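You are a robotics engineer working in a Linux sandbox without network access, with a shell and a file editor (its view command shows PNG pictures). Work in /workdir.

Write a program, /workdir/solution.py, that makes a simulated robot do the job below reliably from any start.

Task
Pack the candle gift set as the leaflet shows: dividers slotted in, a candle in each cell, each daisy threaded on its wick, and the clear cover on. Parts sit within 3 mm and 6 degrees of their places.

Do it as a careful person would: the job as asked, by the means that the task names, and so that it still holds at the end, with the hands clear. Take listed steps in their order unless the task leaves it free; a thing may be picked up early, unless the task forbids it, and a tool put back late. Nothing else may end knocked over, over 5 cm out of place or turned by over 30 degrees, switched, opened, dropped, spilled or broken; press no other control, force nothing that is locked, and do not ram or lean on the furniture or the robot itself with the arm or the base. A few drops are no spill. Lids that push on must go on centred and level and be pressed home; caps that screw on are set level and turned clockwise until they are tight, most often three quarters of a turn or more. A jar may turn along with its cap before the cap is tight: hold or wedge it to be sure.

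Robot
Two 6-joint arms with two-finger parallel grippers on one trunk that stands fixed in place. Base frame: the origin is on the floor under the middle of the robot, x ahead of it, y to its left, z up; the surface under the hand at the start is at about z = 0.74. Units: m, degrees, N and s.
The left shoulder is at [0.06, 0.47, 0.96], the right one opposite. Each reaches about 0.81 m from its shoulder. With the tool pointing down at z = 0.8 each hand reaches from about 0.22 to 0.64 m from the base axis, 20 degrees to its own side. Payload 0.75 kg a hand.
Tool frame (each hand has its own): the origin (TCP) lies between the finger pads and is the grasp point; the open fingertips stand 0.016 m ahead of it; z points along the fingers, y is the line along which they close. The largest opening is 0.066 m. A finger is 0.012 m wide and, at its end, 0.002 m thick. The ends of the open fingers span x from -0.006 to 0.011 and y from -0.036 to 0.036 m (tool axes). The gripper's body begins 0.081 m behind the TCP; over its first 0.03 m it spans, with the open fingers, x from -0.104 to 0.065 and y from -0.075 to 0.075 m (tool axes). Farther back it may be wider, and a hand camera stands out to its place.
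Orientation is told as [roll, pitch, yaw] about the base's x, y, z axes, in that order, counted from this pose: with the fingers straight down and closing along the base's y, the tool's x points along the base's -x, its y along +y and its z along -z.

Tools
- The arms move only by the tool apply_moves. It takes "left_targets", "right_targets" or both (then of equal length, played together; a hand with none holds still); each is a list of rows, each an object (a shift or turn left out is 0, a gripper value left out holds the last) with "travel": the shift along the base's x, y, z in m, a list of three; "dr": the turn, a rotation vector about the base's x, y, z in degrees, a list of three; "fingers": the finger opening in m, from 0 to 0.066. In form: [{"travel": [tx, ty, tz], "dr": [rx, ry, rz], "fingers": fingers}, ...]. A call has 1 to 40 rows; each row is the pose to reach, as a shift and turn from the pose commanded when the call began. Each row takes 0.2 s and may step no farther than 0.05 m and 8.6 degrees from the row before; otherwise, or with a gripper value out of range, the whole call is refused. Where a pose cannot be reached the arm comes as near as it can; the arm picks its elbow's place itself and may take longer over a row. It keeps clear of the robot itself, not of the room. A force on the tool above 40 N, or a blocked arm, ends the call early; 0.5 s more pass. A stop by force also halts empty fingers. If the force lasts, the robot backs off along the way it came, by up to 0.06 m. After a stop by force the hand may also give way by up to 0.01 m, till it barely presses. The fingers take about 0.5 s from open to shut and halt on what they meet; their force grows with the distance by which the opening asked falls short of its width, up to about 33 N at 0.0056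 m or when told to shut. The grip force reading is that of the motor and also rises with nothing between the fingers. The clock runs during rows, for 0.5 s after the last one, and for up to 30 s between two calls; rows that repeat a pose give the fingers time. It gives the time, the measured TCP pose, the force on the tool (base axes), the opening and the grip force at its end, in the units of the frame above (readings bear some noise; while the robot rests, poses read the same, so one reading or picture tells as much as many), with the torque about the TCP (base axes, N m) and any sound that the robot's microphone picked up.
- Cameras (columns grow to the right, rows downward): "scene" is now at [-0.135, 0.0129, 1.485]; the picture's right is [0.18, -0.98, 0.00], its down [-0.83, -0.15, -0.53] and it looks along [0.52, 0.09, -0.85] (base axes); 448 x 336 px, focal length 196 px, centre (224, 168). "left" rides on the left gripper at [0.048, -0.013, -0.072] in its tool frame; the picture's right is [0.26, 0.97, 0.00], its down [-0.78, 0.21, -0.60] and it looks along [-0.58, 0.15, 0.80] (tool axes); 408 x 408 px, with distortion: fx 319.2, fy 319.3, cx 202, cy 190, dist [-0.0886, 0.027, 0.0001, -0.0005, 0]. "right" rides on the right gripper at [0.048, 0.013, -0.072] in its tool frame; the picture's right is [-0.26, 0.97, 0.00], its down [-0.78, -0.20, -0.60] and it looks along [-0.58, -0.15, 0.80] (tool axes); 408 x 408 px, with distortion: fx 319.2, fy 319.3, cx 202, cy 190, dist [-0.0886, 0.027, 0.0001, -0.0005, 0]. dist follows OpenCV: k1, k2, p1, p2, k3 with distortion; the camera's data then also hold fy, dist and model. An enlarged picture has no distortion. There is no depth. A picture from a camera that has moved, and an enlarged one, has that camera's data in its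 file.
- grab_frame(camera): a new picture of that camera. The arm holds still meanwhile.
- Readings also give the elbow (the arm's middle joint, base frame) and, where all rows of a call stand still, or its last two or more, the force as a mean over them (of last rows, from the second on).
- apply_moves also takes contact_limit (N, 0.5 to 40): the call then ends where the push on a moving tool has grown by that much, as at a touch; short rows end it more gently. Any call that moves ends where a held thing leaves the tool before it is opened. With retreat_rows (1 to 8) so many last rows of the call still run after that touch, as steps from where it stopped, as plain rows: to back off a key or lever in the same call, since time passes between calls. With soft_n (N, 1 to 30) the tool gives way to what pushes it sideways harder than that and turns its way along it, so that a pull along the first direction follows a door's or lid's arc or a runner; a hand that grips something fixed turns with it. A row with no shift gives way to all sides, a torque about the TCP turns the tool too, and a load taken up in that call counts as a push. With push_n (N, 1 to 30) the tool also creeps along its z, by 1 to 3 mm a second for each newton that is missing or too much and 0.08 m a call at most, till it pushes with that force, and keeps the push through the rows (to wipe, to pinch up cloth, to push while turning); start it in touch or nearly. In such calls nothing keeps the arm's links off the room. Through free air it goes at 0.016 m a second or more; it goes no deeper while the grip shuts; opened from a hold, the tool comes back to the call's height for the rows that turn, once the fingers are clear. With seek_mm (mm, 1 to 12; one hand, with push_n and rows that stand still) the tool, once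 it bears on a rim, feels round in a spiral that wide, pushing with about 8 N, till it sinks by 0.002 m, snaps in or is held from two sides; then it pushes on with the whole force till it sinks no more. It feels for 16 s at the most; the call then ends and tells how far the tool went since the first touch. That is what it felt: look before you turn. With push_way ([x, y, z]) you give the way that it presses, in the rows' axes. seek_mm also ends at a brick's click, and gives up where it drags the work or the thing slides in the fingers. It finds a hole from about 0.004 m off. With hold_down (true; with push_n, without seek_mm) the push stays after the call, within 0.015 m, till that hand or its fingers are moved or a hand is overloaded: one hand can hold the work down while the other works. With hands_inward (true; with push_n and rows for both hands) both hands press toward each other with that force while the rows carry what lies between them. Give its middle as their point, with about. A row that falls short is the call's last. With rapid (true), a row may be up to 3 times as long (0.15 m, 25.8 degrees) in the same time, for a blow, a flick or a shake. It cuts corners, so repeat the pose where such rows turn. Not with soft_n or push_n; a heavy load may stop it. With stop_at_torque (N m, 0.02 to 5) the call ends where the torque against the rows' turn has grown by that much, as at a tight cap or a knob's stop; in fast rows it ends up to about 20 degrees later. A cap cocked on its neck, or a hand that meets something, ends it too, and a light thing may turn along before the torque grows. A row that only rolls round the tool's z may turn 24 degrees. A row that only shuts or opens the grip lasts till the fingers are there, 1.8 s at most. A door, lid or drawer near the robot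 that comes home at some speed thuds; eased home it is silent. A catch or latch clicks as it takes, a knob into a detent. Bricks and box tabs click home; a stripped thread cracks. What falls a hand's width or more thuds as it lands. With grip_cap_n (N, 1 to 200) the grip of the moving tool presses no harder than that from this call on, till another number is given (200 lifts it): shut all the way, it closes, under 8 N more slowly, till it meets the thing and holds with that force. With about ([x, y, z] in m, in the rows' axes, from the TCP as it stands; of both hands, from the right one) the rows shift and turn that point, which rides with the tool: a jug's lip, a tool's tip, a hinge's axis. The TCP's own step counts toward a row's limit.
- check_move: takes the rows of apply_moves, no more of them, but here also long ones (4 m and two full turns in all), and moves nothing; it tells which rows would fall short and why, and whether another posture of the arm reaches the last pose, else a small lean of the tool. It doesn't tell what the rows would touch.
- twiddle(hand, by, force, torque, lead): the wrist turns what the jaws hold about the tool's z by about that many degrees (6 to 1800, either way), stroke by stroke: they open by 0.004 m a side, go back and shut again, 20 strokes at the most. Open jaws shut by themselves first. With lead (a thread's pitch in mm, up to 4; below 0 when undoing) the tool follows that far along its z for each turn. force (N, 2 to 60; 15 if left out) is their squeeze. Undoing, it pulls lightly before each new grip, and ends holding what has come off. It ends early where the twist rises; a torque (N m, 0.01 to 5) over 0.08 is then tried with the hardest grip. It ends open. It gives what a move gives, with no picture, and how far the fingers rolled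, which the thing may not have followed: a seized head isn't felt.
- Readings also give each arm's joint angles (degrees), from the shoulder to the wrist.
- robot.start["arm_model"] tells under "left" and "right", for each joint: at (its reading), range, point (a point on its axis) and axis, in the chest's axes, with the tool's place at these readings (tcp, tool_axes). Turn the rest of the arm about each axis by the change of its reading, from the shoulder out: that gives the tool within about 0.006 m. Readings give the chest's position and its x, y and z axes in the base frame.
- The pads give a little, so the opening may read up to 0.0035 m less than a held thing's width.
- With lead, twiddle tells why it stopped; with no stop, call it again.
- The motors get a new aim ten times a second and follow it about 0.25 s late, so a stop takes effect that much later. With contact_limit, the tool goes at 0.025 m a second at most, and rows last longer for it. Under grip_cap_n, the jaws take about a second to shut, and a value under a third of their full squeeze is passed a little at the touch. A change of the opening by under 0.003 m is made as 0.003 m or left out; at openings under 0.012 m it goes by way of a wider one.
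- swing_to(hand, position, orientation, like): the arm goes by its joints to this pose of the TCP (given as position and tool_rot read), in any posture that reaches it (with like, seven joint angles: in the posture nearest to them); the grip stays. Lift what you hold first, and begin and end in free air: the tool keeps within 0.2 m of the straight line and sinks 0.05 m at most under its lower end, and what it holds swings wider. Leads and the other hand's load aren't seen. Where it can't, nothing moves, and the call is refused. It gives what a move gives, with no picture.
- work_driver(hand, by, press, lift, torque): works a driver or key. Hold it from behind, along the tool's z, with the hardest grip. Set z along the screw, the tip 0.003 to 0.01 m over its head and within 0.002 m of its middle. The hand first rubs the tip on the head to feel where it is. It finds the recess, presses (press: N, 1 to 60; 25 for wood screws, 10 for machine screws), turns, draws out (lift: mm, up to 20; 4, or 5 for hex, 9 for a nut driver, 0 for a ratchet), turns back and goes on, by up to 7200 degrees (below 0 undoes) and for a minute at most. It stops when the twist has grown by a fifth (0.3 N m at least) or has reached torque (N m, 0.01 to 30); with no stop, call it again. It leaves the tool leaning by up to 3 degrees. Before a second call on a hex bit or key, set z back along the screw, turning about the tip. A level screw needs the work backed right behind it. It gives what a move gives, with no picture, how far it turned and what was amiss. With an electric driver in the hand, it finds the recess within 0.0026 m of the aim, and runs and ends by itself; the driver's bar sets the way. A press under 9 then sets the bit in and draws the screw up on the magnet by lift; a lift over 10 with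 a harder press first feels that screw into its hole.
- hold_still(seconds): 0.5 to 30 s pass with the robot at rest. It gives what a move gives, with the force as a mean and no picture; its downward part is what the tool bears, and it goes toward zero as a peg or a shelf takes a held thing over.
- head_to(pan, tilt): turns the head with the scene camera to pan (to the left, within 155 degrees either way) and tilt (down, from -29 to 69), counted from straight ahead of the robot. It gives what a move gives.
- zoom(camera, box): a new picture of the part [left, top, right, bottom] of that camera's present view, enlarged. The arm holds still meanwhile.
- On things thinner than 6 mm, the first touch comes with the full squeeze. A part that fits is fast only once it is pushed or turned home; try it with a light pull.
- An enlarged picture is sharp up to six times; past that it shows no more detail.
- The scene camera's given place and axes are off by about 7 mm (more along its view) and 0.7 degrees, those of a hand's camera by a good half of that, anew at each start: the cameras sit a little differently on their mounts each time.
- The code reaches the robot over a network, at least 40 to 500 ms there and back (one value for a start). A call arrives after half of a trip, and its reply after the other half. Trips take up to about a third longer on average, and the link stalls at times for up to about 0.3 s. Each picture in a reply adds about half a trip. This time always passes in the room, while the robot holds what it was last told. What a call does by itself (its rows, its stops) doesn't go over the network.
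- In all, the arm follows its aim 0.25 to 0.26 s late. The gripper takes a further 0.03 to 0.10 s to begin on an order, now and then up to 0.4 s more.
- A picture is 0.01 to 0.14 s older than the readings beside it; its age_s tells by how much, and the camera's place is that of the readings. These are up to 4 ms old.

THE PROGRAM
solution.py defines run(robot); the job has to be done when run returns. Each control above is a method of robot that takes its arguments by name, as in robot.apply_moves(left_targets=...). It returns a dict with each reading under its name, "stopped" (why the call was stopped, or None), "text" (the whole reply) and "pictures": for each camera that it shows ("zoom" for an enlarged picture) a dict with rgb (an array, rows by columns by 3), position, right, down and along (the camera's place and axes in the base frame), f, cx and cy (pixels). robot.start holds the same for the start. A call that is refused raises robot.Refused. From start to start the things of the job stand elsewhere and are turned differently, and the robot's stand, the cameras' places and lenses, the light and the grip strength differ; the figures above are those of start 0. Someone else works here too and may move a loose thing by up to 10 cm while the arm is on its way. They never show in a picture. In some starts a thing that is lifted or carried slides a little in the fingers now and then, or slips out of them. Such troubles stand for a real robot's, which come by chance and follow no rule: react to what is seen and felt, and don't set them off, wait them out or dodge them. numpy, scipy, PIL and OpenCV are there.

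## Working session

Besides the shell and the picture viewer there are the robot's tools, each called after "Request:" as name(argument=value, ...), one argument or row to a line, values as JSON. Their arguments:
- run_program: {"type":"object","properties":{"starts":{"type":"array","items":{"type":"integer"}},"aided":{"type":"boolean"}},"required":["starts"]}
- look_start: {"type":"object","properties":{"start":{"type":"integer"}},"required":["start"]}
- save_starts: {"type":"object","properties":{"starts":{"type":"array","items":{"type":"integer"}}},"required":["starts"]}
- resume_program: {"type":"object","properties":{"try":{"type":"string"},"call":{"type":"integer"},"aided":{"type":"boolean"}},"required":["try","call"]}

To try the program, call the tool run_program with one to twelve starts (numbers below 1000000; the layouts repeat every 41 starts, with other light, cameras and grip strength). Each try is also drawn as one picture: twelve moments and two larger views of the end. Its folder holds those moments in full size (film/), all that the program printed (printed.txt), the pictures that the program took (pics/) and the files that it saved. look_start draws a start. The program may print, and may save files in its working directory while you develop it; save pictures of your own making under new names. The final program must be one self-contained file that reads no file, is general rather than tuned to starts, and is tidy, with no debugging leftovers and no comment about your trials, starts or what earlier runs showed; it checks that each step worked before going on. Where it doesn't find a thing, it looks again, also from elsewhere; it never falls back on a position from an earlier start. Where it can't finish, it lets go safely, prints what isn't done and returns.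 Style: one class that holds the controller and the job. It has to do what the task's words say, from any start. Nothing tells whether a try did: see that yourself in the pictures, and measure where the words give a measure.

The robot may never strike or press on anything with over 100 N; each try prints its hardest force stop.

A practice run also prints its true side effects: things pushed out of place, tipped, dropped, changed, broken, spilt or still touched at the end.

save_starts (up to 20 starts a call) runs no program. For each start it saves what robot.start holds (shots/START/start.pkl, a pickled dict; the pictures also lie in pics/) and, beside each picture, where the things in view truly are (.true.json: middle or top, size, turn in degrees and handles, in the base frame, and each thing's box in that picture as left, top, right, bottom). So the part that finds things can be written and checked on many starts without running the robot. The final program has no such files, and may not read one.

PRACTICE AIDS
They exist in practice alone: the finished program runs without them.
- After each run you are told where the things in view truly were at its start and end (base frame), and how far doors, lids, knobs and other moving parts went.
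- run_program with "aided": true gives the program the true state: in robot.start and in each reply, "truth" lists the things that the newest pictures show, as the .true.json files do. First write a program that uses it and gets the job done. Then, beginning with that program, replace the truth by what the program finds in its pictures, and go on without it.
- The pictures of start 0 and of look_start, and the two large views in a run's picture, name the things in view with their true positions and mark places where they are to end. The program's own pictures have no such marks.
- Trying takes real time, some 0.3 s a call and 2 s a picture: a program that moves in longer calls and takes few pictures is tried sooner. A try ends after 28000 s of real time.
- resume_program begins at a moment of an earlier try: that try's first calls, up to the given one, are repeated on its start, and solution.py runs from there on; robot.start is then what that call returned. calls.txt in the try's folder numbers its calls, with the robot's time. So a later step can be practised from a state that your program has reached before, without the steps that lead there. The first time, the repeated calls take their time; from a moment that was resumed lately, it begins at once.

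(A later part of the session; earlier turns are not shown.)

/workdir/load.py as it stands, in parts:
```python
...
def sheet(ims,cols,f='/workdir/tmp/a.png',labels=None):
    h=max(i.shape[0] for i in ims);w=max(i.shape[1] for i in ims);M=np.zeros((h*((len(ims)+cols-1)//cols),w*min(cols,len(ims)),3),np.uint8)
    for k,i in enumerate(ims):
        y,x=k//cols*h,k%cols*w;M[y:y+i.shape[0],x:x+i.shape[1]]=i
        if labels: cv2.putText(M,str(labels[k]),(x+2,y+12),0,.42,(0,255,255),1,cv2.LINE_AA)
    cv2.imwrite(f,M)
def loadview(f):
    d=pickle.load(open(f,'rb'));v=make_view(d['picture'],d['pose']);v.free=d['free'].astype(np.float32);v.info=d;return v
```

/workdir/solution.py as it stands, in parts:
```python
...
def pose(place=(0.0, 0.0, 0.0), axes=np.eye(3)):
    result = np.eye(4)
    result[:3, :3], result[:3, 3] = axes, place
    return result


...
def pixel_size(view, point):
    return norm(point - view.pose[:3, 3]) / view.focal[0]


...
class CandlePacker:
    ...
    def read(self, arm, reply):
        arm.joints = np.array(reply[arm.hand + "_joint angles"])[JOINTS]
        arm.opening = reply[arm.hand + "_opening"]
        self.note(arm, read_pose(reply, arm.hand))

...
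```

```bash
cd /workdir; cat src/d_room.py; cat src/e_motion.py
```

```text
# ---------------------------------------------------------------------------- room to move

def lattice(xs, ys, zs):
    return np.array(list(product(np.atleast_1d(xs), np.atleast_1d(ys), np.atleast_1d(zs))), float)


def spaced(half, gap):
    return np.linspace(-half, half, int(2 * half / gap) + 2)


def frame_points(half_x, half_y, heights, gap):
    return np.vstack([lattice((-half_x, half_x), spaced(half_y, gap), heights),
                      lattice(spaced(half_x, gap), (-half_y, half_y), heights)])


ROUND = np.arange(0, 360, 30)
CLOUDS = {  # points on each thing's surface
    "tray": frame_points(0.0645, 0.1265, WALL, 0.008),
    "long divider": lattice(0, spaced(0.123, 0.008), (0, CARD)),
    "short divider": lattice(0, spaced(0.061, 0.008), (0, CARD)),
    "candle": np.vstack([circle(0.012, 0, ROUND[::2]), circle(0.019, 0.025, ROUND), circle(0.021, 0.042, ROUND),
                         circle(0.022, 0.056, ROUND), (0, 0, 0.069)]),
    "daisy": np.vstack([circle(0.0135, 0.001, ROUND), circle(0.0135, 0.007, ROUND), (0, 0, 0.009)]),
    "cover": np.vstack([frame_points(0.069, 0.131, (0, 0.04, 0.083), 0.015), lattice(0, spaced(0.038, 0.015), 0.101),
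                        lattice(spaced(0.05, 0.025), spaced(0.11, 0.025), 0.083)]),
}
STAND_POINTS = np.vstack([lattice((low[0], high[0]), (low[1], high[1]), high[2]) for low, high, _ in stand_boxes()])
LEAFLET = carry(pose((0.125, 0, TABLE - BOARD), turn((0, 29, 0))), lattice(0, spaced(0.28, 0.025), 0.15 + spaced(0.15, 0.025)))


def ground_under(board, points):
    local = carry(inv(board), points)
    return np.where((np.abs(local[..., 0] + 0.06) < 0.159) & (np.abs(local[..., 1]) < 0.399), BOARD, TABLE)


def clearance(tool, opening, points, load=None):
    """The least room round the gripper, and round the (kind, pose in the tool) that it carries."""
    corners = np.vstack([lattice((-0.003, 0.007), (-opening / 2, opening / 2), TIP),
                         lattice((-0.105, 0.04), (-0.078, 0.078), -0.076), lattice(0.07, (-0.03, 0.03), -0.064)])
    gaps = [gripper_gap(carry(inv(tool), points), opening).min(), carry(tool, corners)[:, 2].min() - BOARD]
    if load:
        cloud, place = CLOUDS[load[0]], tool @ load[1]
        local = carry(inv(place), points)
        outside = np.maximum(np.maximum(cloud.min(0) - local, local - cloud.max(0)), 0)
        gaps += [norm(outside, axis=1).min(), carry(place, cloud)[:, 2].min() - BOARD]
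    return min(gaps)


def raised(arm, tool, height):
    """The tool lifted to a height, and drawn toward the shoulder as far as its reach demands."""
    tool = shifted(tool, max(height - tool[2, 3], 0) * UP)
    wrist = wrist_of(arm, tool)[0]
    excess = norm(wrist[:2]) - np.sqrt((REACH - 0.006) ** 2 - wrist[2] ** 2)
    return shifted(tool, -max(excess, 0) * unit(wrist * (1, 1, 0)))


# ---------------------------------------------------------------------------- the job

class CandlePacker:
    """Controls the two arms and the cameras, and packs the set with them."""

    def __init__(self, robot):
        self.robot = robot
        self.left, self.right = self.arms = [make_arm(robot.start, hand) for hand in ("left", "right")]
        for arm in self.arms:
            self.read(arm, robot.start)
        self.head, self.head_error = None, np.eye(4)
        self.board = self.tray = None
        self.things = []

    # ------------------------------------------------------------------------ moving

    def read(self, arm, reply):
        arm.joints = np.array(reply[arm.hand + "_joint angles"])[JOINTS]
        arm.opening = reply[arm.hand + "_opening"]
        self.note(arm, read_pose(reply, arm.hand))

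    def note(self, arm, reading):
        joints = inverse(arm, reading, arm.joints)
        arm.joints = arm.joints if joints is None else joints
        arm.tool = true_tool(arm, arm.joints)

    def send(self, arm, commands, fingers=None, **options):
        """Play commanded poses, and tell whether the arm got through them."""
        poses = [arm.command]
        for command in commands:
            step = step_between(poses[-1], command)
            parts = int(max(norm(step[:3]) / 0.048, norm(step[3:]) / 8.3)) + 1
            poses += [stepped(poses[-1], step * (k + 1) / parts) for k in range(parts)]
        grip = {} if fingers is None else {"fingers": float(fingers)}
        for first in range(1, len(poses), 40):
            part = np.array(poses[first:first + 40])
            turns = Rotation.from_matrix(part[:, :3, :3] @ arm.command[:3, :3].T).as_rotvec(degrees=True)
            rows = [dict(travel=shift.tolist(), dr=spin.tolist(), **grip)
                    for shift, spin in zip(part[:, :3, 3] - arm.command[:3, 3], turns)]
            reply = self.robot.apply_moves(**{arm.hand + "_targets": rows}, **options)
            self.read(arm, reply)
            arm.command = part[-1]
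            if reply["stopped"]:
                arm.command, arm.unsure = forward(arm, arm.joints + motor_lead(arm, arm.joints, 0))[0], True
                return False
        return True

    def follow(self, arm, legs, pace=0.045, fingers=None):
        """Run through lists of postures, easing into each one's end and leading the soft joints."""
        commands = []
        for leg in legs:
            tools = [forward(arm, joints)[0] for joints in leg]
            steps = np.array([step_between(a, b) for a, b in zip(tools, tools[1:])])
            effort = np.r_[0, np.cumsum(np.maximum(norm(steps[:, :3], axis=1) / pace, norm(steps[:, 3:], axis=1) / 8))]
            speeds = np.r_[0.35, np.ones(max(int(effort[-1]), 1)), 0.5, 0.15]
            share = np.r_[0, np.cumsum(speeds)] / speeds.sum()
            postures = np.stack([np.interp(share * effort[-1], effort, column) for column in leg.T], 1)
            ways = np.tanh(np.diff(postures, axis=0) / np.diff(share)[:, None] / 0.08)
            commands += [forward(arm, q + motor_lead(arm, q, way))[0] for q, way in zip(postures[1:], ways)]
        through = self.send(arm, commands, fingers)
        if through and arm.unsure:
            arm.command, arm.unsure = forward(arm, arm.joints + motor_lead(arm, arm.joints, ways[-1]))[0], False
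        return through

    def straight(self, arm, tool, pace=0.02):
        leg = line(arm, arm.joints, tool)
        return leg is not None and self.follow(arm, [leg], pace)

    def approach(self, arm, tool, point, tolerance):
        """Come down to a pose so that a point of the tool arrives within a tolerance of its place.

        The joints stick in small moves, so a miss is mended by a new run-up that is aimed off by part of it.
        """
        out = unit((tool[:3, 3] - arm.shoulder) * (1, 1, 0))
        across, aim, miss = np.cross(UP, out), shifted(tool, 0.0006 * (out + UP)), np.ones(3)
        for lap in range(8):
            if lap and abs(miss @ across) < tolerance:
                goal, run_up = shifted(aim, (arm.tool - aim)[:3, 3] @ across * across), 0.016 * UP
            else:
                goal, run_up = aim, 0.016 * UP + 0.003 * across
            high = line(arm, arm.joints, shifted(goal, run_up))
            low = None if high is None else line(arm, high[-1], goal)
            if low is None or not self.follow(arm, [high, low], 0.02):
                return False
            miss = carry(tool, point) - carry(arm.tool, point)
            self.trace("miss", np.array([out, across, UP]) @ miss, tool[:3, :3] @ step_between(tool, arm.tool)[3:])
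            if max(abs(miss @ out), abs(miss @ across)) < tolerance * (1 + 0.1 * lap):
                return True
            aim = shifted(aim, miss / (1.5 + lap))
        return False

    def sink(self, arm, depth, pace=0.006):
        """Go on straight down from an approach, with the first joint's motor left slack."""
        wrists = [carry(tool, (0, 0, -WRIST)) - arm.shoulder for tool in (arm.command, forward(arm, arm.joints)[0])]
        across = unit(np.cross(UP, wrists[1]))
        start = shifted(arm.command, -(wrists[0] @ across) * across)
        return self.send(arm, [shifted(start, -fall * UP) for fall in np.linspace(0, depth, int(depth / pace) + 2)[1:]])

    def grip(self, arm, opening, **options):
        self.send(arm, [arm.command] * 2, opening, **options)

    def swing_aside(self, arm):
        """The first move, by which the commanded pose becomes known."""
        arm.command = self.rest_pose(arm)
        angles = Rotation.from_matrix(arm.command[:3, :3] @ DOWN).as_euler("xyz", degrees=True)
        self.read(arm, self.robot.swing_to(hand=arm.hand, position=arm.command[:3, 3].tolist(),
                                           orientation=angles.tolist()))

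    def rest_pose(self, arm):
        return pose((0.33, arm.shoulder[1], 1.1), DOWN)

    def obstacles(self, *spared):
        loose = [thing for thing in self.things if not any(thing is other for other in spared)]
        return np.vstack([carry(self.board, STAND_POINTS), carry(self.board, LEAFLET), carry(self.tray, CLOUDS["tray"])]
                         + [carry(thing.pose, CLOUDS[thing.kind]) for thing in loose])

    def travel(self, arm, tool, fingers=None):
        """Go to a pose through free air, passing as high as the things on the way demand."""
        points, opening = self.obstacles(arm.held), max(arm.opening, fingers or 0)
        load = arm.held and (arm.held.kind, arm.held.in_hand)
        goal = joints_for(arm, tool)
        if goal is None:
            return False
        wanted = min(0.025, *(clearance(end, opening, points, load) - 0.003 for end in (arm.tool, tool)))
        routes = []
        for height in np.r_[0, np.arange(0.84, 1.1, 0.03)]:
            rise, fall = (line(arm, joints, raised(arm, end, height)) for joints, end in ((arm.joints, arm.tool), (goal, tool)))
            if rise is None or fall is None:
                continue
            legs = [rise, np.linspace(rise[-1], fall[-1], int(np.abs(rise[-1] - fall[-1]).max() / 2) + 2), fall[::-1]]
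            routes.append((min(clearance(true_tool(arm, joints), opening, points, load) for joints in np.vstack(legs)), legs))
            if routes[-1][0] >= wanted:
                break
        if not routes:
            return False
        legs = max(routes, key=lambda route: route[0])[1]
        return self.follow(arm, [leg for leg in legs if np.ptp(leg, axis=0).max() > 0.5] or [np.array([arm.joints, goal])],
                           fingers=fingers)

    # ------------------------------------------------------------------------ looking

    def picture(self, camera, view, middle, radius):
        """The camera's whole picture, or the part of its view within a radius of a point."""
        size = np.array(view.free.shape[::-1], float)
        scale = np.clip(2 * radius / pixel_size(view, middle) / size[0], 1 / 6, 1) if radius else 1
        if scale > 0.85:
            return self.robot.grab_frame(camera=camera)["pictures"][camera]
        corner = np.clip(project(view, middle) - scale * size / 2, 0, (1 - scale) * size)
        return self.robot.zoom(camera=camera, box=np.r_[corner, corner + scale * size].tolist())["pictures"]["zoom"]

    def look(self, arm, middle=None, radius=None):
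        arm.lens.pose = arm.tool @ arm.mount
        picture = self.picture(arm.hand, arm.lens, middle, radius)
        self.note(arm, camera_pose(picture) @ inv(arm.stated_mount))
        view = make_view(picture, arm.tool @ arm.mount)
        hide_fingers(view, arm.tool, arm.opening)
        return view

    def overlook(self, middle=None, radius=None):
        picture = self.picture("scene", self.head, middle, radius)
        return make_view(picture, self.head_error @ camera_pose(picture))

    def aim(self, arm, middle, axes, distance, room=0.02):
        """A pose with these axes from which the hand's camera sees a point, farther off if need be."""
        points, inward = self.obstacles(arm.held), unit((arm.shoulder - middle) * (1, 1, 0))
        for back, aside in sorted(product(np.arange(0, 0.16, 0.02), repeat=2), key=lambda more: more[0] + 1.5 * more[1]):
            camera = middle - (distance + back) * axes @ unit(np.array([-0.5, 0, 0.87])) + aside * inward
            tool = pose(camera - axes @ arm.mount[:3, 3], axes)
            if (aside < 0.4 * (distance + back) and norm(wrist_of(arm, tool)[0]) < REACH
                    and clearance(tool, WIDE, points) > room and workable(arm, joints_for(arm, tool))):
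                return tool
        return None

    # ------------------------------------------------------------------------ getting ready

    def find_board(self):
        """Find the board by the pink tray on it, and correct the head camera's pose by the board."""
        self.robot.head_to(pan=6, tilt=48)
        picture = self.robot.grab_frame(camera="scene")["pictures"]["scene"]
        self.head = make_view(picture, camera_pose(picture))
        grid = np.stack(np.meshgrid(np.arange(0.25, 0.72, 0.004), np.arange(-0.45, 0.55, 0.004), BOARD + 0.01), -1)[:, :, 0]
        tone = sample(self.head.tone, project(self.head, grid))
        pink = tone[..., 0] - tone[..., 1]
        pink = cv2.blur(np.clip(pink - np.median(pink), 0, 0.25), (33, 64))
        x, y, _ = grid[np.unravel_index(pink.argmax(), pink.shape)]
        model = box_model(tray_boxes() + board_boxes(range(4)), TABLE_TOP)
        place, spread = level(x, y, BOARD), np.array([0.012, 0.012, 0.012, 0.8, 0.8, 1.5])
        view = self.overlook(carry(place, (-0.06, 0, 0)), 0.45)
        found = fit([view], model, hunt(view, model, place, spread, (0.012, 0.006, 0.003, 0.002)), spread,
                    (0.006, 0.004, 0.003), place)
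        closer = self.overlook(carry(found.pose, (-0.06, 0, 0)), 0.23)
        found = fit([view, closer], model, found.pose, spread, (0.003, 0.002), place)
        if found.share < 0.35:
            raise RuntimeError("the work board was not found")
        self.board = self.tray = level(*found.pose[:2, 3], BOARD)
        self.head_error = self.board @ inv(found.pose)
        self.head.pose = self.head_error @ self.head.pose
        return found

    def learn_camera(self, arm):
        """Find how the hand's camera sits, by the fingers that it sees."""
        view, model = self.look(arm), finger_model(arm.opening)
        view.pose, view.free = arm.stated_mount, np.ones_like(view.free)
        spread = np.array([0.003] * 3 + [0.4] * 3)
        found = fit([view], model, hunt(view, model, np.eye(4), spread, (0.003, 0.0015, 0.0007)), spread,
                    (0.0015, 0.0007, 0.0005), np.eye(4), grain=0)
        if found.share > 0.6:
            arm.mount = inv(found.pose) @ arm.stated_mount
        return found.share > 0.6

    def learn_arm(self, arm):
        """Look at the board from many sides and find how the arm differs from its readings."""
        model, sightings = box_model(tray_boxes() + board_boxes(range(4)), TABLE_TOP), []
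        toward = np.sign(arm.shoulder[1])
        for x, y, swing, lean, roll, distance in STUDIES:
            middle = carry(self.board, (x, y if toward > 0 else -0.13 - 0.5 * y, 0))
            tool = self.aim(arm, middle, leaning(heading(middle - arm.shoulder) + swing * toward, lean, roll * toward), distance, 0.045)
            if tool is None or not self.travel(arm, tool):
                continue
            if not sightings:
                self.learn_camera(arm)
            view = self.look(arm)
            spread = seen_slopes(arm, arm.joints, self.board)[1] @ arm.spread
            spread = np.linalg.cholesky(spread @ spread.T + np.diag(np.square([0.001] * 3 + [0.25] * 3)))
            found = fit([view], model, hunt(view, model, self.board, spread, (0.008, 0.004, 0.002, 0.001, 0.0007)),
                        spread, (0.003, 0.0015, 0.001), self.board)
            if found.share > 0.45:
                sightings.append(Bag(joints=arm.joints, seen=inv(view.pose) @ found.pose, sharpness=found.sharpness))
                calibrate(arm, sightings, self.board)
                arm.tool = true_tool(arm, arm.joints)
            self.trace("study", arm, view, model, found, sightings)
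        if len(sightings) < 4:
            raise RuntimeError(f"the {arm.hand} hand's camera could not find the board")
```

```bash
cd /workdir; cat build.py load.py dev/base.py dev/t19.py dev/t20.py dev/t22.py dev/t24.py; cat geo.py; echo ------; cat geo1.py; echo ------; cat geo2.py; echo ------; cat geo3.py
```

```text
import sys,glob,pickle,zlib,base64
# build.py [dev files...] [state.pk] -> solution.py
text=''.join(open(f).read() for f in sorted(glob.glob('/workdir/src/*.py')))
for f in sys.argv[1:]:
    if f.endswith('.pk'):
        d=pickle.load(open(f,'rb'))
        for v in [d['head']]+[a.lens for a in d['arms']]: v.rgb=v.tone=None
        text+='\nSTATE=%r\n'%base64.b64encode(zlib.compress(pickle.dumps(d)))
    else: text+='\n\n'+open(f).read()
open('/workdir/solution.py','w').write(text)
compile(text,'solution.py','exec'); print(len(text.splitlines()),'lines')
import glob,pickle,sys,time,json
exec(''.join(open(f).read() for f in sorted(glob.glob('/workdir/src/*.py'))))
np.set_printoptions(precision=2,suppress=True,linewidth=220)
MM=np.array([1e3,1e3,1e3,1,1,1])
def draw(v,model,T,sc=1,flip=True):
    im=cv2.resize(v.rgb,None,fx=sc,fy=sc,interpolation=cv2.INTER_CUBIC)
    im=(im*(0.6+0.4*cv2.resize(v.free,None,fx=sc,fy=sc)[...,None])).astype(np.uint8)
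    if model is not None:
      p,px,n,ch=usable_edges(v,model,T)
      if len(p):
        off=edge_offsets(v,px,n,ch,max(2,0.0004/pixel_size(v,T[:3,3])))
        for a,o in zip(px,off):
            a=(a+.5)*sc-.5;cv2.circle(im,(int(a[0]*16),int(a[1]*16)),12,(0,255,0) if abs(o)<max(.7,.00024/pixel_size(v,T[:3,3])) else (255,0,0),-1,cv2.LINE_AA,4)
    return np.ascontiguousarray((im[::-1,::-1] if flip and v.pose[2,1]>0 else im)[...,::-1])
def sheet(ims,cols,f='/workdir/tmp/a.png',labels=None):
    h=max(i.shape[0] for i in ims);w=max(i.shape[1] for i in ims);M=np.zeros((h*((len(ims)+cols-1)//cols),w*min(cols,len(ims)),3),np.uint8)
    for k,i in enumerate(ims):
        y,x=k//cols*h,k%cols*w;M[y:y+i.shape[0],x:x+i.shape[1]]=i
        if labels: cv2.putText(M,str(labels[k]),(x+2,y+12),0,.42,(0,255,255),1,cv2.LINE_AA)
    cv2.imwrite(f,M)
def loadview(f):
    d=pickle.load(open(f,'rb'));v=make_view(d['picture'],d['pose']);v.free=d['free'].astype(np.float32);v.info=d;return v
import pickle,time
np.set_printoptions(precision=2,suppress=True,linewidth=220)
MM=np.array([1e3,1e3,1e3,1,1,1])
STATE=None
class Spy:
    def __init__(s,robot):
        s.r=robot;s.start=robot.start;s.Refused=robot.Refused;s.calls=0;s.last=None;s.pic=None;s.truth=robot.start.get('truth');s.t=0
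    def __getattr__(s,name):
        f=getattr(s.r,name)
        def call(**k):
            r=f(**k);s.calls+=1;s.last=r;s.t=r.get('time_s',s.t)
            if r.get('pictures'): s.pic=list(r['pictures'].values())[-1]
            if r.get('truth'): s.truth=r['truth']
            if r.get('stopped'): print('   STOP call',s.calls,r['stopped'],flush=True)
            return r
        return call
class Dev(CandlePacker):
    n=0;tag=''
    def __init__(s,robot):
        if STATE:
            import zlib,base64
            s.__dict__.update(pickle.loads(zlib.decompress(base64.b64decode(STATE))));s.robot=Spy(robot);s.robot.calls=s.__dict__.get('call',0)
        else: super().__init__(Spy(robot))
    def checkpoint(s):
        s.call=s.robot.calls
        for v in [s.head]+[a.lens for a in s.arms]: v.rgb=v.tone=None
        pickle.dump({k:v for k,v in s.__dict__.items() if k!='robot'},open(f'state{s.call:04d}.pk','wb'))
    def keep(s,view,arm=None):
        d=dict(picture=s.robot.pic,pose=view.pose,free=view.free.astype(bool),truth=s.robot.truth,call=s.robot.calls,board=s.board,tray=s.tray,tag=s.tag)
        if arm: d.update(tool=arm.tool,joints=arm.joints,opening=arm.opening,mount=arm.mount,hand=arm.hand)
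        view.name=f'{s.n:03d}';pickle.dump(d,open(f'v{s.n:03d}_{arm.hand if arm else "scene"}{s.tag}.pkl','wb'));s.n+=1;return view
    def look(s,arm,*a,**k): return s.keep(super().look(arm,*a,**k),arm)
    def overlook(s,*a,**k): return s.keep(super().overlook(*a,**k))
    def trace(s,what,arm,view,model,found,sightings):
        print(view.name,arm.hand,step_between(s.board,found.pose)*MM,'share %.2f'%found.share,found.count,np.array([x.strain for x in sightings]).round(),'z %.3f'%arm.tool[2,3],arm.joints.round(),flush=True)
KIND=lambda n:'candle' if 'candle' in n else 'daisy' if 'daisy' in n else 'cover' if 'cover' in n else n
def true_things(s):
    seen={}
    for y in(-.25,0,.25,.5):
        s.overlook(np.array([.45,y,BOARD]),.22)
        for t in s.robot.truth: seen[tuple(t['centre'])]=t
    L=[t for t in seen.values() if t['name']=='long divider'][0]['centre'];off=s.board[:3,3]-(L[0]+.107,L[1],BOARD);out=[]
    for t in seen.values():
        k=KIND(t['name'])
        if k not in CLOUDS or k=='tray': continue
        R=turn((0,0,t['yaw']+(90 if k in('cover','long divider','short divider') else 0)))
        if t['tilt']>60: R=turn((0,0,t['yaw']))@turn((0,t['tilt'],0))
        out.append(Bag(kind=k,colour=t['name'].split()[0],pose=pose(t['centre']+off-R[:,2]*t['size'][2]/2,R),truth=t))
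    return out
def run(robot):
    s=Dev(robot);t0=time.time()
    for arm in s.arms: s.swing_aside(arm)
    f=s.find_board();print('board',s.board[:3,3]*1e3,f.share,step_between(s.board,f.pose)*MM)
    s.things=true_things(s);print(len(s.things))
    for arm in s.arms:
        s.learn_arm(arm);print(arm.errors*np.r_[[1]*6,MM,MM],step_between(arm.stated_mount,arm.mount)*MM,s.robot.t,time.time()-t0)
        s.travel(arm,s.rest_pose(arm))
    pickle.dump({k:v for k,v in s.__dict__.items() if k!='robot'},open('state.pk','wb'));print('calls',s.robot.calls)
def run(robot):
    s=Dev(robot);L,R=s.arms;s.robot.calls=46
    near=lambda k,x,y:min((t for t in s.things if t.kind==k),key=lambda t:norm(t.pose[:2,3]-s.board[:2,3]+(.513,.13)-(x,y)))
    def shots(arm,tag,mid,specs,radii):
        for sw,lean,dist in specs:
            tool=s.aim(arm,mid,leaning(heading(mid-arm.shoulder)+sw,lean),dist,0.015)
            if tool is None: print('no',tag,sw,lean);continue
            s.travel(arm,tool);print(tag,sw,lean,step_between(tool,arm.tool)*MM)
            for r in radii: s.tag='_'+tag;s.look(arm,mid,r)
    s.n=40;c=Bag(kind='cover',pose=level(0.544,0.546,.745,-101.2));s.things.append(c)
    shots(L,'cover',carry(c.pose,(0,0,.08)),[(0,-30,.2),(-40,5,.2),(50,10,.2),(-90,20,.22),(0,30,.22)],[None,.06])
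    shots(L,'tray',carry(s.board,(-.05,.115,.02)),[(0,-30,.14),(0,5,.14),(-60,10,.14),(40,25,.16)],[.035])
    shots(L,'tray2',carry(s.board,(-.06,0,.02)),[(0,-25,.14),(-50,15,.16)],[.03])
    pt=np.array([.002,0,.013])
    for x,y,b,lean in((-.031,.093,0,10),(.031,.031,0,15),(.031,-.031,10,22),(-.031,-.093,-10,22),(0,.03,-50,12)):
        g=carry(s.tray,(x,y,.07));ax=leaning(heading(g-L.shoulder)+b,lean);T=pose(g-ax@pt,ax)
        s.travel(L,shifted(T,.045*UP));print('hover',step_between(shifted(T,.045*UP),L.tool)*MM)
        s.straight(L,shifted(T,.02*UP));print('low',step_between(shifted(T,.02*UP),L.tool)*MM)
        o=unit((g-L.shoulder)*(1,1,0));M=np.array([o,np.cross(UP,o),UP]);out=[]
        for h in(17,14,11,8,6,4,2,0,-3,-6): out.append(M@s.steer(L,pt,g+h*1e-3*UP)*1e3)
        print(np.array(out).T,step_between(T,L.tool)[3:])
        T=L.tool;s.straight(L,shifted(T,.015*UP));print('lift',M@(L.tool-T)[:3,3]*1e3,step_between(T,L.tool)[3:])
        s.straight(L,shifted(T,.05*UP));print('lift',M@(L.tool-T)[:3,3]*1e3,step_between(T,L.tool)[3:],s.robot.t)
def run(robot):
    s=Dev(robot);L,R=s.arms;s.robot.calls=46;out=[]
    s.trace=lambda w,e,z:out.append(np.r_[e*1e3,z[2]])
    pt=np.array([.002,0,.013])
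    for x,y,z,b,lean in((-.031,.093,.07,0,10),(.031,.031,.07,0,15),(.031,-.031,.07,10,22),(-.031,-.093,.07,-10,22),(0,.03,.07,-50,12),(.031,-.093,.08,0,33),(-.03,-.06,.06,45,25)):
        g=carry(s.tray,(x,y,z));ax=leaning(heading(g-L.shoulder)+b,lean);T=pose(g-ax@pt,ax)
        s.travel(L,shifted(T,.04*UP));out.clear();ok=s.approach(L,T,pt,0)
        o=unit((g-L.shoulder)*(1,1,0));M=np.array([o,np.cross(UP,o),UP])
        for k in(3,6):
            s.send(L,[shifted(L.command,-.003*UP)]);out.append(np.r_[-M@(carry(L.tool,pt)-g+k*1e-3*UP)*1e3,0])
        print(ok,L.joints.round(),T[:3,:3]@step_between(T,L.tool)[3:],s.robot.t);print(np.array(out).T)
def run(robot):
    s=Dev(robot);L,R=s.arms;s.robot.calls=46
    pt=np.array([.002,0,.013]);rng=np.random.default_rng(0);log=[]
    for x,y,z,b,lean in((.031,.031,.07,0,18),):
        g=carry(s.tray,(x,y,z));ax=leaning(heading(g-L.shoulder)+b,lean);T=pose(g-ax@pt,ax)
        o=unit((g-L.shoulder)*(1,1,0));M=np.array([o,np.cross(UP,o),UP])
        s.travel(L,shifted(T,.04*UP));s.straight(L,T);C=L.command
        V={'vertical':[(0,0,20),(0,0,32),(0,0,20),(0,0,8),(0,0,2),(0,0,0)],
           'slant':[(4,5,20),(6,8,32),(4,5,20),(1.6,2,8),(.4,.5,2),(0,0,0)],
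           'slant abrupt':[(4,5,20),(6,8,32),(4,5,20),(2,2.5,10),(0,0,0)],
           'slant slow':[(4,5,20),(6,8,32),(4.5,6,24),(3,4,16),(2.2,3,12),(1.5,2,8),(.8,1,4),(0,0,0)],
           'big':[(8,12,20),(12,20,40),(8,13,26),(4,6,13),(1.3,2,4),(0,0,0)],
           'two':[(4,5,20),(6,8,32),(4,5,20),(2,2.5,10),(2,2.5,10),(2,2.5,10),(0,0,0)]}
        for name,rows in V.items():
            out=[]
            for lap in range(9):
                d=rng.uniform(-1,1,3)*(1,name!='vertical',1)
                s.send(L,[shifted(C,(np.array(r)+d)@M*1e-3) for r in rows]);e=M@(carry(L.tool,pt)-g)*1e3-d
                s.send(L,[shifted(L.command,-k*1e-3*UP) for k in(3,6)]);e2=M@(carry(L.tool,pt)-g)*1e3-d+(0,0,6)
                out.append(np.r_[e,e2-e])
            out=np.array(out);print(name,'mean',out[1:].mean(0),'sd',out[1:].std(0,ddof=1));print(out.T[[0,1,3]])
exec(open('/workdir/load.py').read())
from scipy.optimize import least_squares
def shape_fit(V,T,curves,p0,sig,reaches,names=None,vs=(.0006,.15)):
    p=np.array(p0,float);n=len(p);X=np.zeros((len(V),6));G=np.zeros(6);S=np.array([vs[0]]*3+[vs[1]]*3)
    def Tv(G,x): return stepped(stepped(T,G),x)
    for reach in reaches:
        obs=[]
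        for v,x in zip(V,X):
            P=Tv(G,x);pts,tan,ch,ok=curves(p,v,P);px,nm=edge_normals(v,P,pts,tan)
            ok=ok&(sample(v.free,px+3*nm)>.99)&(sample(v.free,px-3*nm)>.99)
            off=edge_offsets(v,px,nm,unit(ch),max(2,reach/pixel_size(v,P[:3,3])));ok&=np.isfinite(off)
            obs.append((ok,(px+off[:,None]*nm)[ok],nm[ok]))
        def res(z):
            pp=z[:n]*sig+p0;g=np.r_[z[n:n+2]*.003,z[n+2]*GZ,z[n+3:n+5]*GT,z[n+5]*3];out=[z]
            for k,(v,(ok,at,nm)) in enumerate(zip(V,obs)):
                P=Tv(g,z[n+6+6*k:n+12+6*k]*S);pts=curves(pp,v,P)[0][ok];r=((project(v,carry(P,pts))-at)*nm).sum(1)/max(.4,reach/pixel_size(v,P[:3,3])/5)
                out.append(np.sign(r)*np.sqrt(np.log1p(r*r)))
            return np.concatenate(out)
        if reach==reaches[0]: z=np.zeros(n+6+6*len(V))
        z=least_squares(res,z,max_nfev=12).x;p=z[:n]*sig+p0;G=np.r_[z[n:n+2]*.003,z[n+2]*GZ,z[n+3:n+5]*GT,z[n+5]*3];X=z[n+6:].reshape(-1,6)*S
    print(dict(zip(names,p.round(2).tolist())));print(G*MM);print(X*MM)
    def model(v,P):
        pts,tan,ch,ok=curves(p,v,P);return pts[ok],tan[ok],ch[ok]
    return p,model,[Tv(G,x) for x in X]
GZ=GT=0
def facing(view,place,points,tangents,toward):
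    pixels,normals=edge_normals(view,place,points,tangents)
    return ((project(view,carry(place,points+toward))-pixels)*normals).sum(1)
------
exec(open('/workdir/geo.py').read())
V=[loadview(f'runs/020_start3/v0{k}_right_candle.pkl') for k in range(24,29)]
b=V[0].info['board'][:3,3]-(.513,.13,BOARD)
T=level(.32+b[0],-.153+b[1],BOARD,167)
A=np.arange(2.5,360,5)
def curves(p,v,P):
    rw,rw1,zw,r0,r1,z0,z1,t,pw,rk,zk,pz,zi=p
    def loop(r,dr,z,dz):
        f=lambda a:(lambda L:circle((r+dr*L**pw)*1e-3,(z+dz*L**pz)*1e-3,a))(np.abs(np.cos(np.radians(3*a))))
        return f(A),unit(f(A+.5)-f(A-.5))
    wax,outer,inner=loop(rw,rw1,zw,0),loop(r0,r1,z0,z1),loop(r0-t,r1,z0+zi,z1)
    out=circle(.001,0,A);eye=carry(inv(P),v.pose[:3,3]);side=unit(np.cross(UP,eye));zs=np.linspace(zw+2,zk-2,8)[:,None]*UP*1e-3
    tip=(zk-rk)*1e-3*UP;w=unit(eye-tip);up=np.cross(w,side);up*=np.sign(up[2]);aa=np.radians(np.linspace(-50,50,5))[:,None];o=np.cos(aa)*up+np.sin(aa)*side
    pts=np.vstack([wax[0],outer[0],inner[0],zs+rk*1e-3*side,zs-rk*1e-3*side,tip+rk*1e-3*o]);tan=np.vstack([wax[1],outer[1],inner[1],np.tile(UP,(16,1)),np.cross(o,w)])
    toward=np.vstack([-out,out,-out,np.tile(side*1e-3,(8,1)),np.tile(-side*1e-3,(8,1)),o*1e-3]);f=facing(v,P,pts,tan,toward)
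    px=project(v,carry(P,pts));n=len(A);ok=np.abs(f)>1
    d=norm(px[:n,None]-px[None,n:3*n],axis=2).min(1);ok[:n]&=d*pixel_size(v,P[:3,3])>.0012
    ok[:n]&=((eye-pts[:n])*out).sum(1)<0
    e=eye-pts[3*n:];hit=pts[3*n:]+e*((zw*1e-3-pts[3*n:,2])/e[:,2])[:,None];sg=np.ones(len(pts));sg[3*n:]=np.where(norm(hit[:,:2],axis=1)<.019,1,-1)
    return pts,tan,(np.sign(f)*sg)[:,None]*np.ones(3),ok
p,model,Ts=shape_fit(V,T,curves,np.array([19.2,.9,49,20.5,1.5,51,6,1.3,1,1.3,69,.6,0]),np.array([1,1,1,1,1,2,2,.5,.5,.3,1,.5,1]),(.002,.0015,.001,.0006,.0004),'rw rw1 zw r0 r1 z0 z1 t pw rk zk pz zi'.split())
ims=[draw(v,model,P,1) for v,P in zip(V,Ts)][1:4]
def side(v,P,res=.00016,ext=(.032,-.004,.072)):
    eye=carry(inv(P),v.pose[:3,3]);sd=unit(np.cross(UP,eye));u,z=np.meshgrid(np.arange(-ext[0],ext[0],res),np.arange(ext[2],ext[1],-res))
    im=sample(v.rgb,project(v,carry(P,u[...,None]*sd+z[...,None]*UP)))[...,::-1].copy();im=np.clip((im.astype(float)-im.mean())*1.6+128,0,255).astype(np.uint8)
    for r in np.arange(-30,31,5):
        for h in np.arange(0,71,5): cv2.circle(im,(int(round((r*1e-3+ext[0])/res)),int(round((ext[2]-h*1e-3)/res))),1,(0,255,0) if r%10==0 and h%10==0 else (255,0,0),-1)
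    return im
ims.append(side(V[4],Ts[4]))
W=[loadview(f'runs/020_start3/v0{k}_right_lying.pkl') for k in (31,32,33,34)]
R=turn((0,0,10))@turn((0,80,0));TL=pose(np.array([.428,-.324,.759])+b-R[:,2]*.0345,R)
ims+=[side(v,TL) for v in (W[0],W[1],W[3])]+[side(V[2],Ts[2])]
sheet(ims,4)
pickle.dump(Ts,open('tmp/cand_T.pk','wb'))
------
exec(open('/workdir/geo.py').read())
V=[loadview(f'runs/020_start3/v0{k}_left_daisy.pkl') for k in range(36,40)]
b=V[0].info['board'][:3,3]-(.513,.13,BOARD)
T=level(.423+b[0],.332+b[1],BOARD,127)
A=np.arange(0,360,7.5)
def curves(p,v,P):
    rh,zh,r1,z1,r2,z2=p*1e-3;out=circle(.001,0,A);tan=circle(1,0,A+90);eye=carry(inv(P),v.pose[:3,3]);n=len(A)
    pts=np.vstack([circle(rh,zh,A),circle(r1,z1,A),circle(r2,z2,A)]);tan=np.vstack([tan]*3);f=facing(v,P,pts,tan,np.vstack([out,-out,-out]))
    ch=np.vstack([np.tile((1,1,.2),(n,1)),np.tile((.2,1,-1),(n,1)),np.tile((.2,1,-1),(n,1))])*np.sign(f)[:,None]
    near=(unit(eye-pts[:n])*out*1e3).sum(1)
    return pts,tan,ch,np.r_[np.ones(n,bool),near<.1,near>.3]
p,model,Ts=shape_fit(V,T,curves,np.array([2,9,5,7.8,5,6.5]),np.array([.5,.3,.5,1,.5,1]),(.0012,.0008,.0005,.0003,.0002),'rh zh r1 z1 r2 z2'.split())
ims=[draw(v,model,P,1) for v,P in zip(V,Ts)]
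def side(v,P,res=.00008,ext=(.016,-.008,.018)):
    eye=carry(inv(P),v.pose[:3,3]);sd=unit(np.cross(UP,eye));u,z=np.meshgrid(np.arange(-ext[0],ext[0],res),np.arange(ext[2],ext[1],-res))
    im=sample(v.rgb,project(v,carry(P,u[...,None]*sd+z[...,None]*UP)))[...,::-1].copy()
    for r in np.arange(-14,15,2):
        for h in np.arange(0,11,2): cv2.circle(im,(int(round((r*1e-3+ext[0])/res)),int(round((ext[2]-h*1e-3)/res))),1,(0,255,0) if r%10==0 and h%10==0 else (255,255,255),-1)
    return im
g=np.stack(np.meshgrid(np.arange(-200,200),np.arange(-200,200)),-1)*.00008
for v,P in list(zip(V,Ts))[:3]:
    im=sample(v.rgb,project(v,carry(P,np.dstack([g[...,0],-g[...,1],np.full(g.shape[:2],.007)]))))[...,::-1].copy()
    for r in(12,13.5): cv2.circle(im,(200,200),int(r/.08),(0,255,0))
    ims.append(im)
sheet(ims+[side(V[3],Ts[3])],4,'tmp/b.png')
------
exec(open('/workdir/geo.py').read())
V=[loadview(f'runs/021_start3/v0{k}_left_cover.pkl') for k in range(40,50)]
T=level(.544,.546,.746,-101.2)
def seg(a,b,n): 
    a,b=np.array(a,float)*1e-3,np.array(b,float)*1e-3;return np.linspace(a,b,n+2)[1:-1],np.tile(unit(b-a),(n,1))
LOW,HIGH=np.array([[-.010,-.010,.0835],[-.008,-.04,.085]]),np.array([[.010,.010,.102],[.008,.04,.101]])
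def curves(p,v,P):
    w,hx,H,zb=p;S=[];to=[]
    for sx,sy in product((1,-1),repeat=2):
        S+=[seg((sx*14,sy*w,H),(sx*hx,sy*w,H),14),seg((sx*hx,sy*w,H),(sx*hx,sy*w,zb),16)];to+=[np.tile((0,-sy*.001,0),(30,1))]
        S+=[seg((sx*hx,sy*w,zb),(sx*hx,0,zb),2)];to+=[np.tile((0,0,.001),(2,1))]
    pts,tan=np.vstack([s[0] for s in S]),np.vstack([s[1] for s in S]);f=facing(v,P,pts,tan,np.vstack(to));eye=carry(inv(P),v.pose[:3,3])
    ok=(np.abs(f)>.3)&(cast(eye,unit(pts-eye),LOW,HIGH)[0]>1)
    return pts,tan,np.sign(f)[:,None]*np.array((.35,-1,-.55)),ok
p0=np.array([6,69,83,3.])
def model(v,P):
    a=curves(p0,v,P);return tuple(x[a[3]] for x in a[:3])
sp=np.array([.01,.01,.005,3,3,6]);T=hunt(V[0],model,T,sp,(.008,.004,.002,.001));r=fit(V,model,T,sp,(.006,.004,.002,.001));T=r.pose;print(T,r.share,tilt_of(T))
GZ=0;GT=2
p,model,Ts=shape_fit(V,T,curves,p0,np.array([1,2,2,5]),(.004,.002,.001,.0006),'w hx H zb'.split())
ims=[draw(v,model,P,1) for v,P in zip(V,Ts)];ims=[ims[k] for k in(0,4,6,8)]
def plane(v,P,o,a,b,res=.0002):
    u,z=np.meshgrid(np.arange(-204,204)*res,np.arange(204,-204,-1)*res);im=sample(v.rgb,project(v,carry(P,np.array(o)+u[...,None]*a+z[...,None]*b)))[...,::-1].copy()
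    for r,h in product(range(-40,41,5),repeat=2): cv2.circle(im,(int(204+r*1e-3/res),int(204-h*1e-3/res)),1,(0,255,0) if r%10==0 and h%10==0 else (255,255,255),-1)
    return im
X,Y,Z=np.eye(3);H=p[2]*1e-3
for k in(5,7,9):
    e=carry(inv(Ts[k]),V[k].pose[:3,3]);print(e);ims.append(plane(V[k],Ts[k],(np.sign(e[0])*.0065,0,H),Y,Z))
ims.append(plane(V[1],Ts[1],(0,0,H+.012),Y,X))
# tray
W=[loadview(f) for f in sorted(glob.glob('runs/021_start3/v*tray*.pkl'))];B=W[0].info['board']
def tray(p,v,P):
    xi,xt,H,xo,zc,xf,zf=p;S=[];to=[];ch=[]
    for sx,sy in((-1,0),(0,1)):
      for (x,z,t,c) in((xi,H,(1,0),1),(xt,H,(-1,0),1),(xo,zc,(0,1),1),(xf,zf,(-1,0),1),(xo,5,(1,0),1)):
        a,b=((-x,-20,z),(-x,122,z)) if sx else ((-60,x+62,z),(0,x+62,z));S.append(seg(a,b,60));to.append(np.tile(np.array((sx,sy,0))*t[0]*1e-3+Z*t[1]*1e-3,(60,1)))
    pts,tan=np.vstack([s[0] for s in S]),np.vstack([s[1] for s in S]);f=facing(v,P,pts,tan,np.vstack(to));eye=carry(inv(P),v.pose[:3,3])
    bx=tray_boxes();ok=(np.abs(f)>.3)&(cast(eye,unit(pts-eye),np.array([b[0] for b in bx]),np.array([b[1] for b in bx]))[0]>norm(pts-eye,axis=1)-.003)
    return pts,tan,np.sign(f)[:,None]*np.ones(3),ok
GT=0
p,model,Ts=shape_fit(W,B,tray,np.array([62,63.2,27,64.5,25,70.5,5]),np.array([.3,.5,.3,.3,1,.5,.5]),(.001,.0007,.0005,.0004),'xi xt H xo zc xf zf'.split())
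ims+=[draw(v,model,P,1) for v,P in list(zip(W,Ts))[:4]]
sheet(ims,4)
```

View /workdir/start0/pics/000_scene.png

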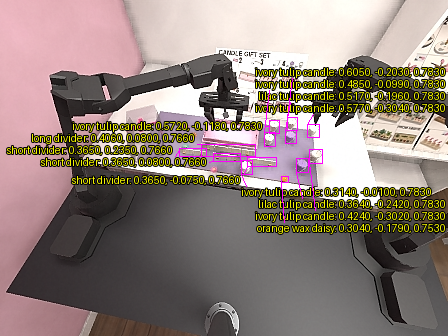

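```bash
cd /workdir; ls runs; ls runs/019_start3 runs/005_start1 shots/0; cat plot.py | head -40
```

```text
002_start1
003_start0
004_start0
005_start1
005_start10
005_start11
005_start12
005_start2
005_start3
005_start4
005_start5
005_start6
005_start7
005_start8
005_start9
006_start3
007_start3
008_start10
008_start3
009_start4
010_start4
011_start4
011_start5
012_start4
013_start4
014_start4
015_start0
016_start1
016_start6
017_start4
018_start4
019_start3
020_start3
021_start3
022_start3
023_start3
024_start3
runs/005_start1:
000_scene.pkl
001_zscene.pkl
002_zscene.pkl
003_zscene.pkl
004_zscene.pkl
005_zscene.pkl
calls.txt
film
film.png
pics
printed.txt
solution.py

runs/019_start3:
calls.txt
film
film.png
pics
printed.txt
solution.py
state.pk
v000_scene.pkl
v001_scene.pkl
v002_scene.pkl
v003_scene.pkl
v004_scene.pkl
v005_scene.pkl
v006_left.pkl
v007_left.pkl
v008_left.pkl
v009_left.pkl
v010_left.pkl
v011_left.pkl
v012_left.pkl
v013_left.pkl
v014_left.pkl
v015_right.pkl
v016_right.pkl
v017_right.pkl
v018_right.pkl
v019_right.pkl
v020_right.pkl
v021_right.pkl
v022_right.pkl
v023_right.pkl

shots/0:
pics
start.pkl
import numpy as np, cv2
COL=[(200,60,0),(0,0,220),(0,140,0),(0,0,0),(180,0,180),(0,150,200)]
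def panel(series,w=700,h=190,title='',xs=None,line=True):
    im=np.full((h,w,3),255,np.uint8)
    allv=np.concatenate([np.asarray(s,float) for s in series]); lo,hi=np.nanmin(allv),np.nanmax(allv)
    if hi-lo<1e-9: hi=lo+1
    X=[np.arange(len(s)) if xs is None else np.asarray(xs[k] if isinstance(xs,list) else xs) for k,s in enumerate(series)]
    x0,x1=min(x.min() for x in X),max(x.max() for x in X)
    st=10**np.floor(np.log10((hi-lo)/2)); st*= 1 if (hi-lo)/st<8 else 2 if (hi-lo)/st<14 else 5
    Y=lambda v:int(h-8-(v-lo)/(hi-lo)*(h-22))
    for g in np.arange(np.ceil(lo/st)*st,hi,st):
        cv2.line(im,(45,Y(g)),(w,Y(g)),(215,215,215)); cv2.putText(im,f'{g:.4g}' if abs(g)>1e-9 else '0',(0,Y(g)+4),0,.38,(0,0,0))
    for k,s in enumerate(series):
        pts=[(int(48+(x-x0)/(x1-x0+1e-12)*(w-55)),Y(v)) for x,v in zip(X[k],s) if np.isfinite(v)]
        if line and pts: cv2.polylines(im,[np.array(pts)],False,COL[k%6],1,cv2.LINE_AA)
        for p in pts: cv2.circle(im,p,2,COL[k%6],-1)
    cv2.putText(im,f'{title}  x:{x0:.3g}..{x1:.3g}',(50,11),0,.42,(0,0,0)); cv2.rectangle(im,(0,0),(w-1,h-1),(120,120,120))
    return im
def save(rows,f='tmp/a.png'): cv2.imwrite(f,np.vstack([np.hstack(r) for r in rows]))
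```

```bash
cd /workdir; cat > tmp/s1.py <<'E'
exec(open('/workdir/load.py').read())
V=[loadview(f'runs/019_start3/v00{k}_scene.pkl') for k in range(6)]
for v in V: print(v.rgb.shape,v.focal,v.pose[:3,3],pixel_size(v,np.array([.45,0,.75])))
sheet([v.rgb[...,::-1] for v in V],3)
for t in V[2].info['truth']: print(t)
E
python3 tmp/s1.py; cat runs/019_start3/calls.txt | head -20; cat runs/005_start1/solution.py | tail -40
```

```text
(336, 448, 3) [475.9 475.9] [-0.12  0.01  1.5 ] 0.0019816440957317674
(336, 448, 3) [941.5 941.5] [-0.12  0.01  1.5 ] 0.0010016616305456698
(336, 448, 3) [1006.1 1006.1] [-0.13  0.02  1.51] 0.0009457208523672734
(336, 448, 3) [969.7 969.7] [-0.13  0.02  1.51] 0.0009812207379258674
(336, 448, 3) [997.7 997.7] [-0.13  0.02  1.51] 0.0009536832209749561
(336, 448, 3) [1086.7 1086.7] [-0.13  0.02  1.51] 0.0008755772058219506
{'name': 'long divider', 'centre': [0.406, 0.13, 0.766], 'size': [0.246, 0.003, 0.034], 'yaw': -90.0, 'tilt': 0, 'foot_top_z': [0.749, 0.783]}
{'name': 'short divider', 'centre': [0.365, 0.285, 0.766], 'size': [0.122, 0.003, 0.034], 'yaw': -90.0, 'tilt': 0, 'foot_top_z': [0.749, 0.783]}
{'name': 'short divider', 'centre': [0.365, 0.13, 0.766], 'size': [0.122, 0.003, 0.034], 'yaw': -90.0, 'tilt': 0, 'foot_top_z': [0.749, 0.783]}
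{'name': 'short divider', 'centre': [0.365, -0.025, 0.766], 'size': [0.122, 0.003, 0.034], 'yaw': -90.0, 'tilt': 0, 'foot_top_z': [0.749, 0.783]}
{'name': 'ivory tulip candle', 'centre': [0.53, -0.268, 0.783], 'size': [0.044, 0.043, 0.069], 'yaw': 131.0, 'tilt': 0, 'foot_top_z': [0.749, 0.818]}
{'name': 'ivory tulip candle', 'centre': [0.32, -0.153, 0.783], 'size': [0.044, 0.043, 0.069], 'yaw': 167.0, 'tilt': 0, 'foot_top_z': [0.749, 0.818]}
{'name': 'teal wax daisy', 'centre': [0.307, 0.098, 0.753], 'size': [0.027, 0.027, 0.009], 'yaw': 118.0, 'tilt': 0, 'foot_top_z': [0.749, 0.758]}
{'name': 'ivory tulip candle', 'centre': [0.609, -0.317, 0.758], 'size': [0.044, 0.043, 0.069], 'yaw': 4.0, 'tilt': 80, 'foot_top_z': [0.728, 0.788]}
{'name': 'pink wax daisy', 'centre': [0.423, 0.332, 0.753], 'size': [0.027, 0.027, 0.009], 'yaw': 127.0, 'tilt': 0, 'foot_top_z': [0.749, 0.758]}
{'name': 'lilac tulip candle', 'centre': [0.486, -0.089, 0.783], 'size': [0.044, 0.043, 0.069], 'yaw': -4.0, 'tilt': 0, 'foot_top_z': [0.749, 0.818]}
{'name': 'lilac tulip candle', 'centre': [0.555, -0.148, 0.783], 'size': [0.044, 0.043, 0.069], 'yaw': 38.0, 'tilt': 0, 'foot_top_z': [0.749, 0.818]}
{'name': 'ivory tulip candle', 'centre': [0.428, -0.324, 0.759], 'size': [0.044, 0.043, 0.069], 'yaw': 10.0, 'tilt': 80, 'foot_top_z': [0.723, 0.795]}
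{'name': 'pink wax daisy', 'centre': [0.321, 0.325, 0.753], 'size': [0.027, 0.027, 0.009], 'yaw': -136.0, 'tilt': 0, 'foot_top_z': [0.749, 0.758]}
{'name': 'ivory tulip candle', 'centre': [0.578, -0.07, 0.783], 'size': [0.044, 0.043, 0.069], 'yaw': 145.0, 'tilt': 0, 'foot_top_z': [0.749, 0.818]}
{'name': 'teal wax daisy', 'centre': [0.33, 0.15, 0.753], 'size': [0.027, 0.027, 0.009], 'yaw': 70.0, 'tilt': 0, 'foot_top_z': [0.749, 0.758]}
{'name': 'ivory tulip candle', 'centre': [0.411, -0.115, 0.783], 'size': [0.044, 0.043, 0.069], 'yaw': -19.0, 'tilt': 0, 'foot_top_z': [0.749, 0.818]}
1 2.1 s swing_to
2 3.5 s swing_to
3 4.8 s head_to
4 5.0 s grab_frame
5 5.4 s zoom
6 6.3 s zoom
7 6.8 s zoom
8 7.2 s zoom
9 7.6 s zoom
10 7.9 s zoom
11 11.2 s apply_moves
12 11.5 s grab_frame
13 12.0 s grab_frame
14 15.5 s apply_moves
15 15.8 s grab_frame
16 21.5 s apply_moves
17 21.7 s grab_frame
18 26.3 s apply_moves
19 26.6 s grab_frame
20 32.2 s apply_moves
from scipy.spatial.transform import Rotation as Rot
R0=np.diag([-1.,1,-1])
def rot(rpy): return Rot.from_euler('xyz',rpy,degrees=True).as_matrix()@R0
class B:
    def __init__(s,robot):
        s.r=robot; s.last=robot.start
        s.cmd={h:[np.array(robot.start[h+'_position']),rot(robot.start[h+'_tool_rot'])] for h in ('left','right')}
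        s.n=0; s.log=[]
    def move(s,h,p,rpy=None,f=None,step=0.04,hold=0,**kw):
        p0,Ra=s.cmd[h]; R=Ra if rpy is None else rot(rpy)
        d=np.array(p)-p0; rv=Rot.from_matrix(R@Ra.T).as_rotvec(degrees=True)
        n=int(max(1,np.ceil(np.linalg.norm(d)/step),np.ceil(np.linalg.norm(rv)/8)))
        rows=[{'travel':list(d*i/n),'dr':list(rv*i/n)} for i in range(1,n+1)]
        rows+=[dict(rows[-1]) for _ in range(hold)]
        if f is not None:
            for r in rows:r['fingers']=f
        s.last=s.r.apply_moves(**{h+'_targets':rows},**kw)
        s.cmd[h]=[np.array(p,float),R]
        l=s.last
        print(h,'cmd',np.round(p,4),rpy,'->',l[h+'_position'],l[h+'_tool_rot'],'F',l[h+'_wrist_force'],'open',l[h+'_opening'],l[h+'_grip_force'],l['stopped'],flush=True)
        return l
    def keep(s,r,tag):
        pickle.dump(r,open(f'{s.n:03d}_{tag}.pkl','wb')); s.n+=1
    def grab(s,cam,tag=''):
        r=s.r.grab_frame(camera=cam); s.keep(r,cam+tag); return r
    def zoom(s,cam,box,tag=''):
        r=s.r.zoom(camera=cam,box=[float(b) for b in box]); s.keep(r,'z'+cam+tag); return r
def run(robot):
    b=B(robot)
    b.move('right',[0.36,-0.42,1.12],[0,0,0])
    b.move('left',[0.36,0.45,1.12],[0,0,0])
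    robot.head_to(pan=14,tilt=48)
    r=b.grab('scene')
    b.zoom('scene',[100,75,350,262.5])
    P=r['pictures']['scene']
    def proj(p):
        d=np.array(p)-P['position']; z=d@P['along']; return P['cx']+P['f']*(d@P['right'])/z,P['cy']+P['f']*(d@P['down'])/z
    y=[t for t in robot.start['truth'] if t['name']=='long divider'][0]['centre'][1]
    for p,w in (([0.74,y,0.84],40),([0.45,y+0.33,0.76],55),([0.45,y,0.76],55),([0.45,y-0.28,0.76],55)):
        u,v=proj(p); b.zoom('scene',[u-w,v-w*.75,u+w,v+w*.75])
```

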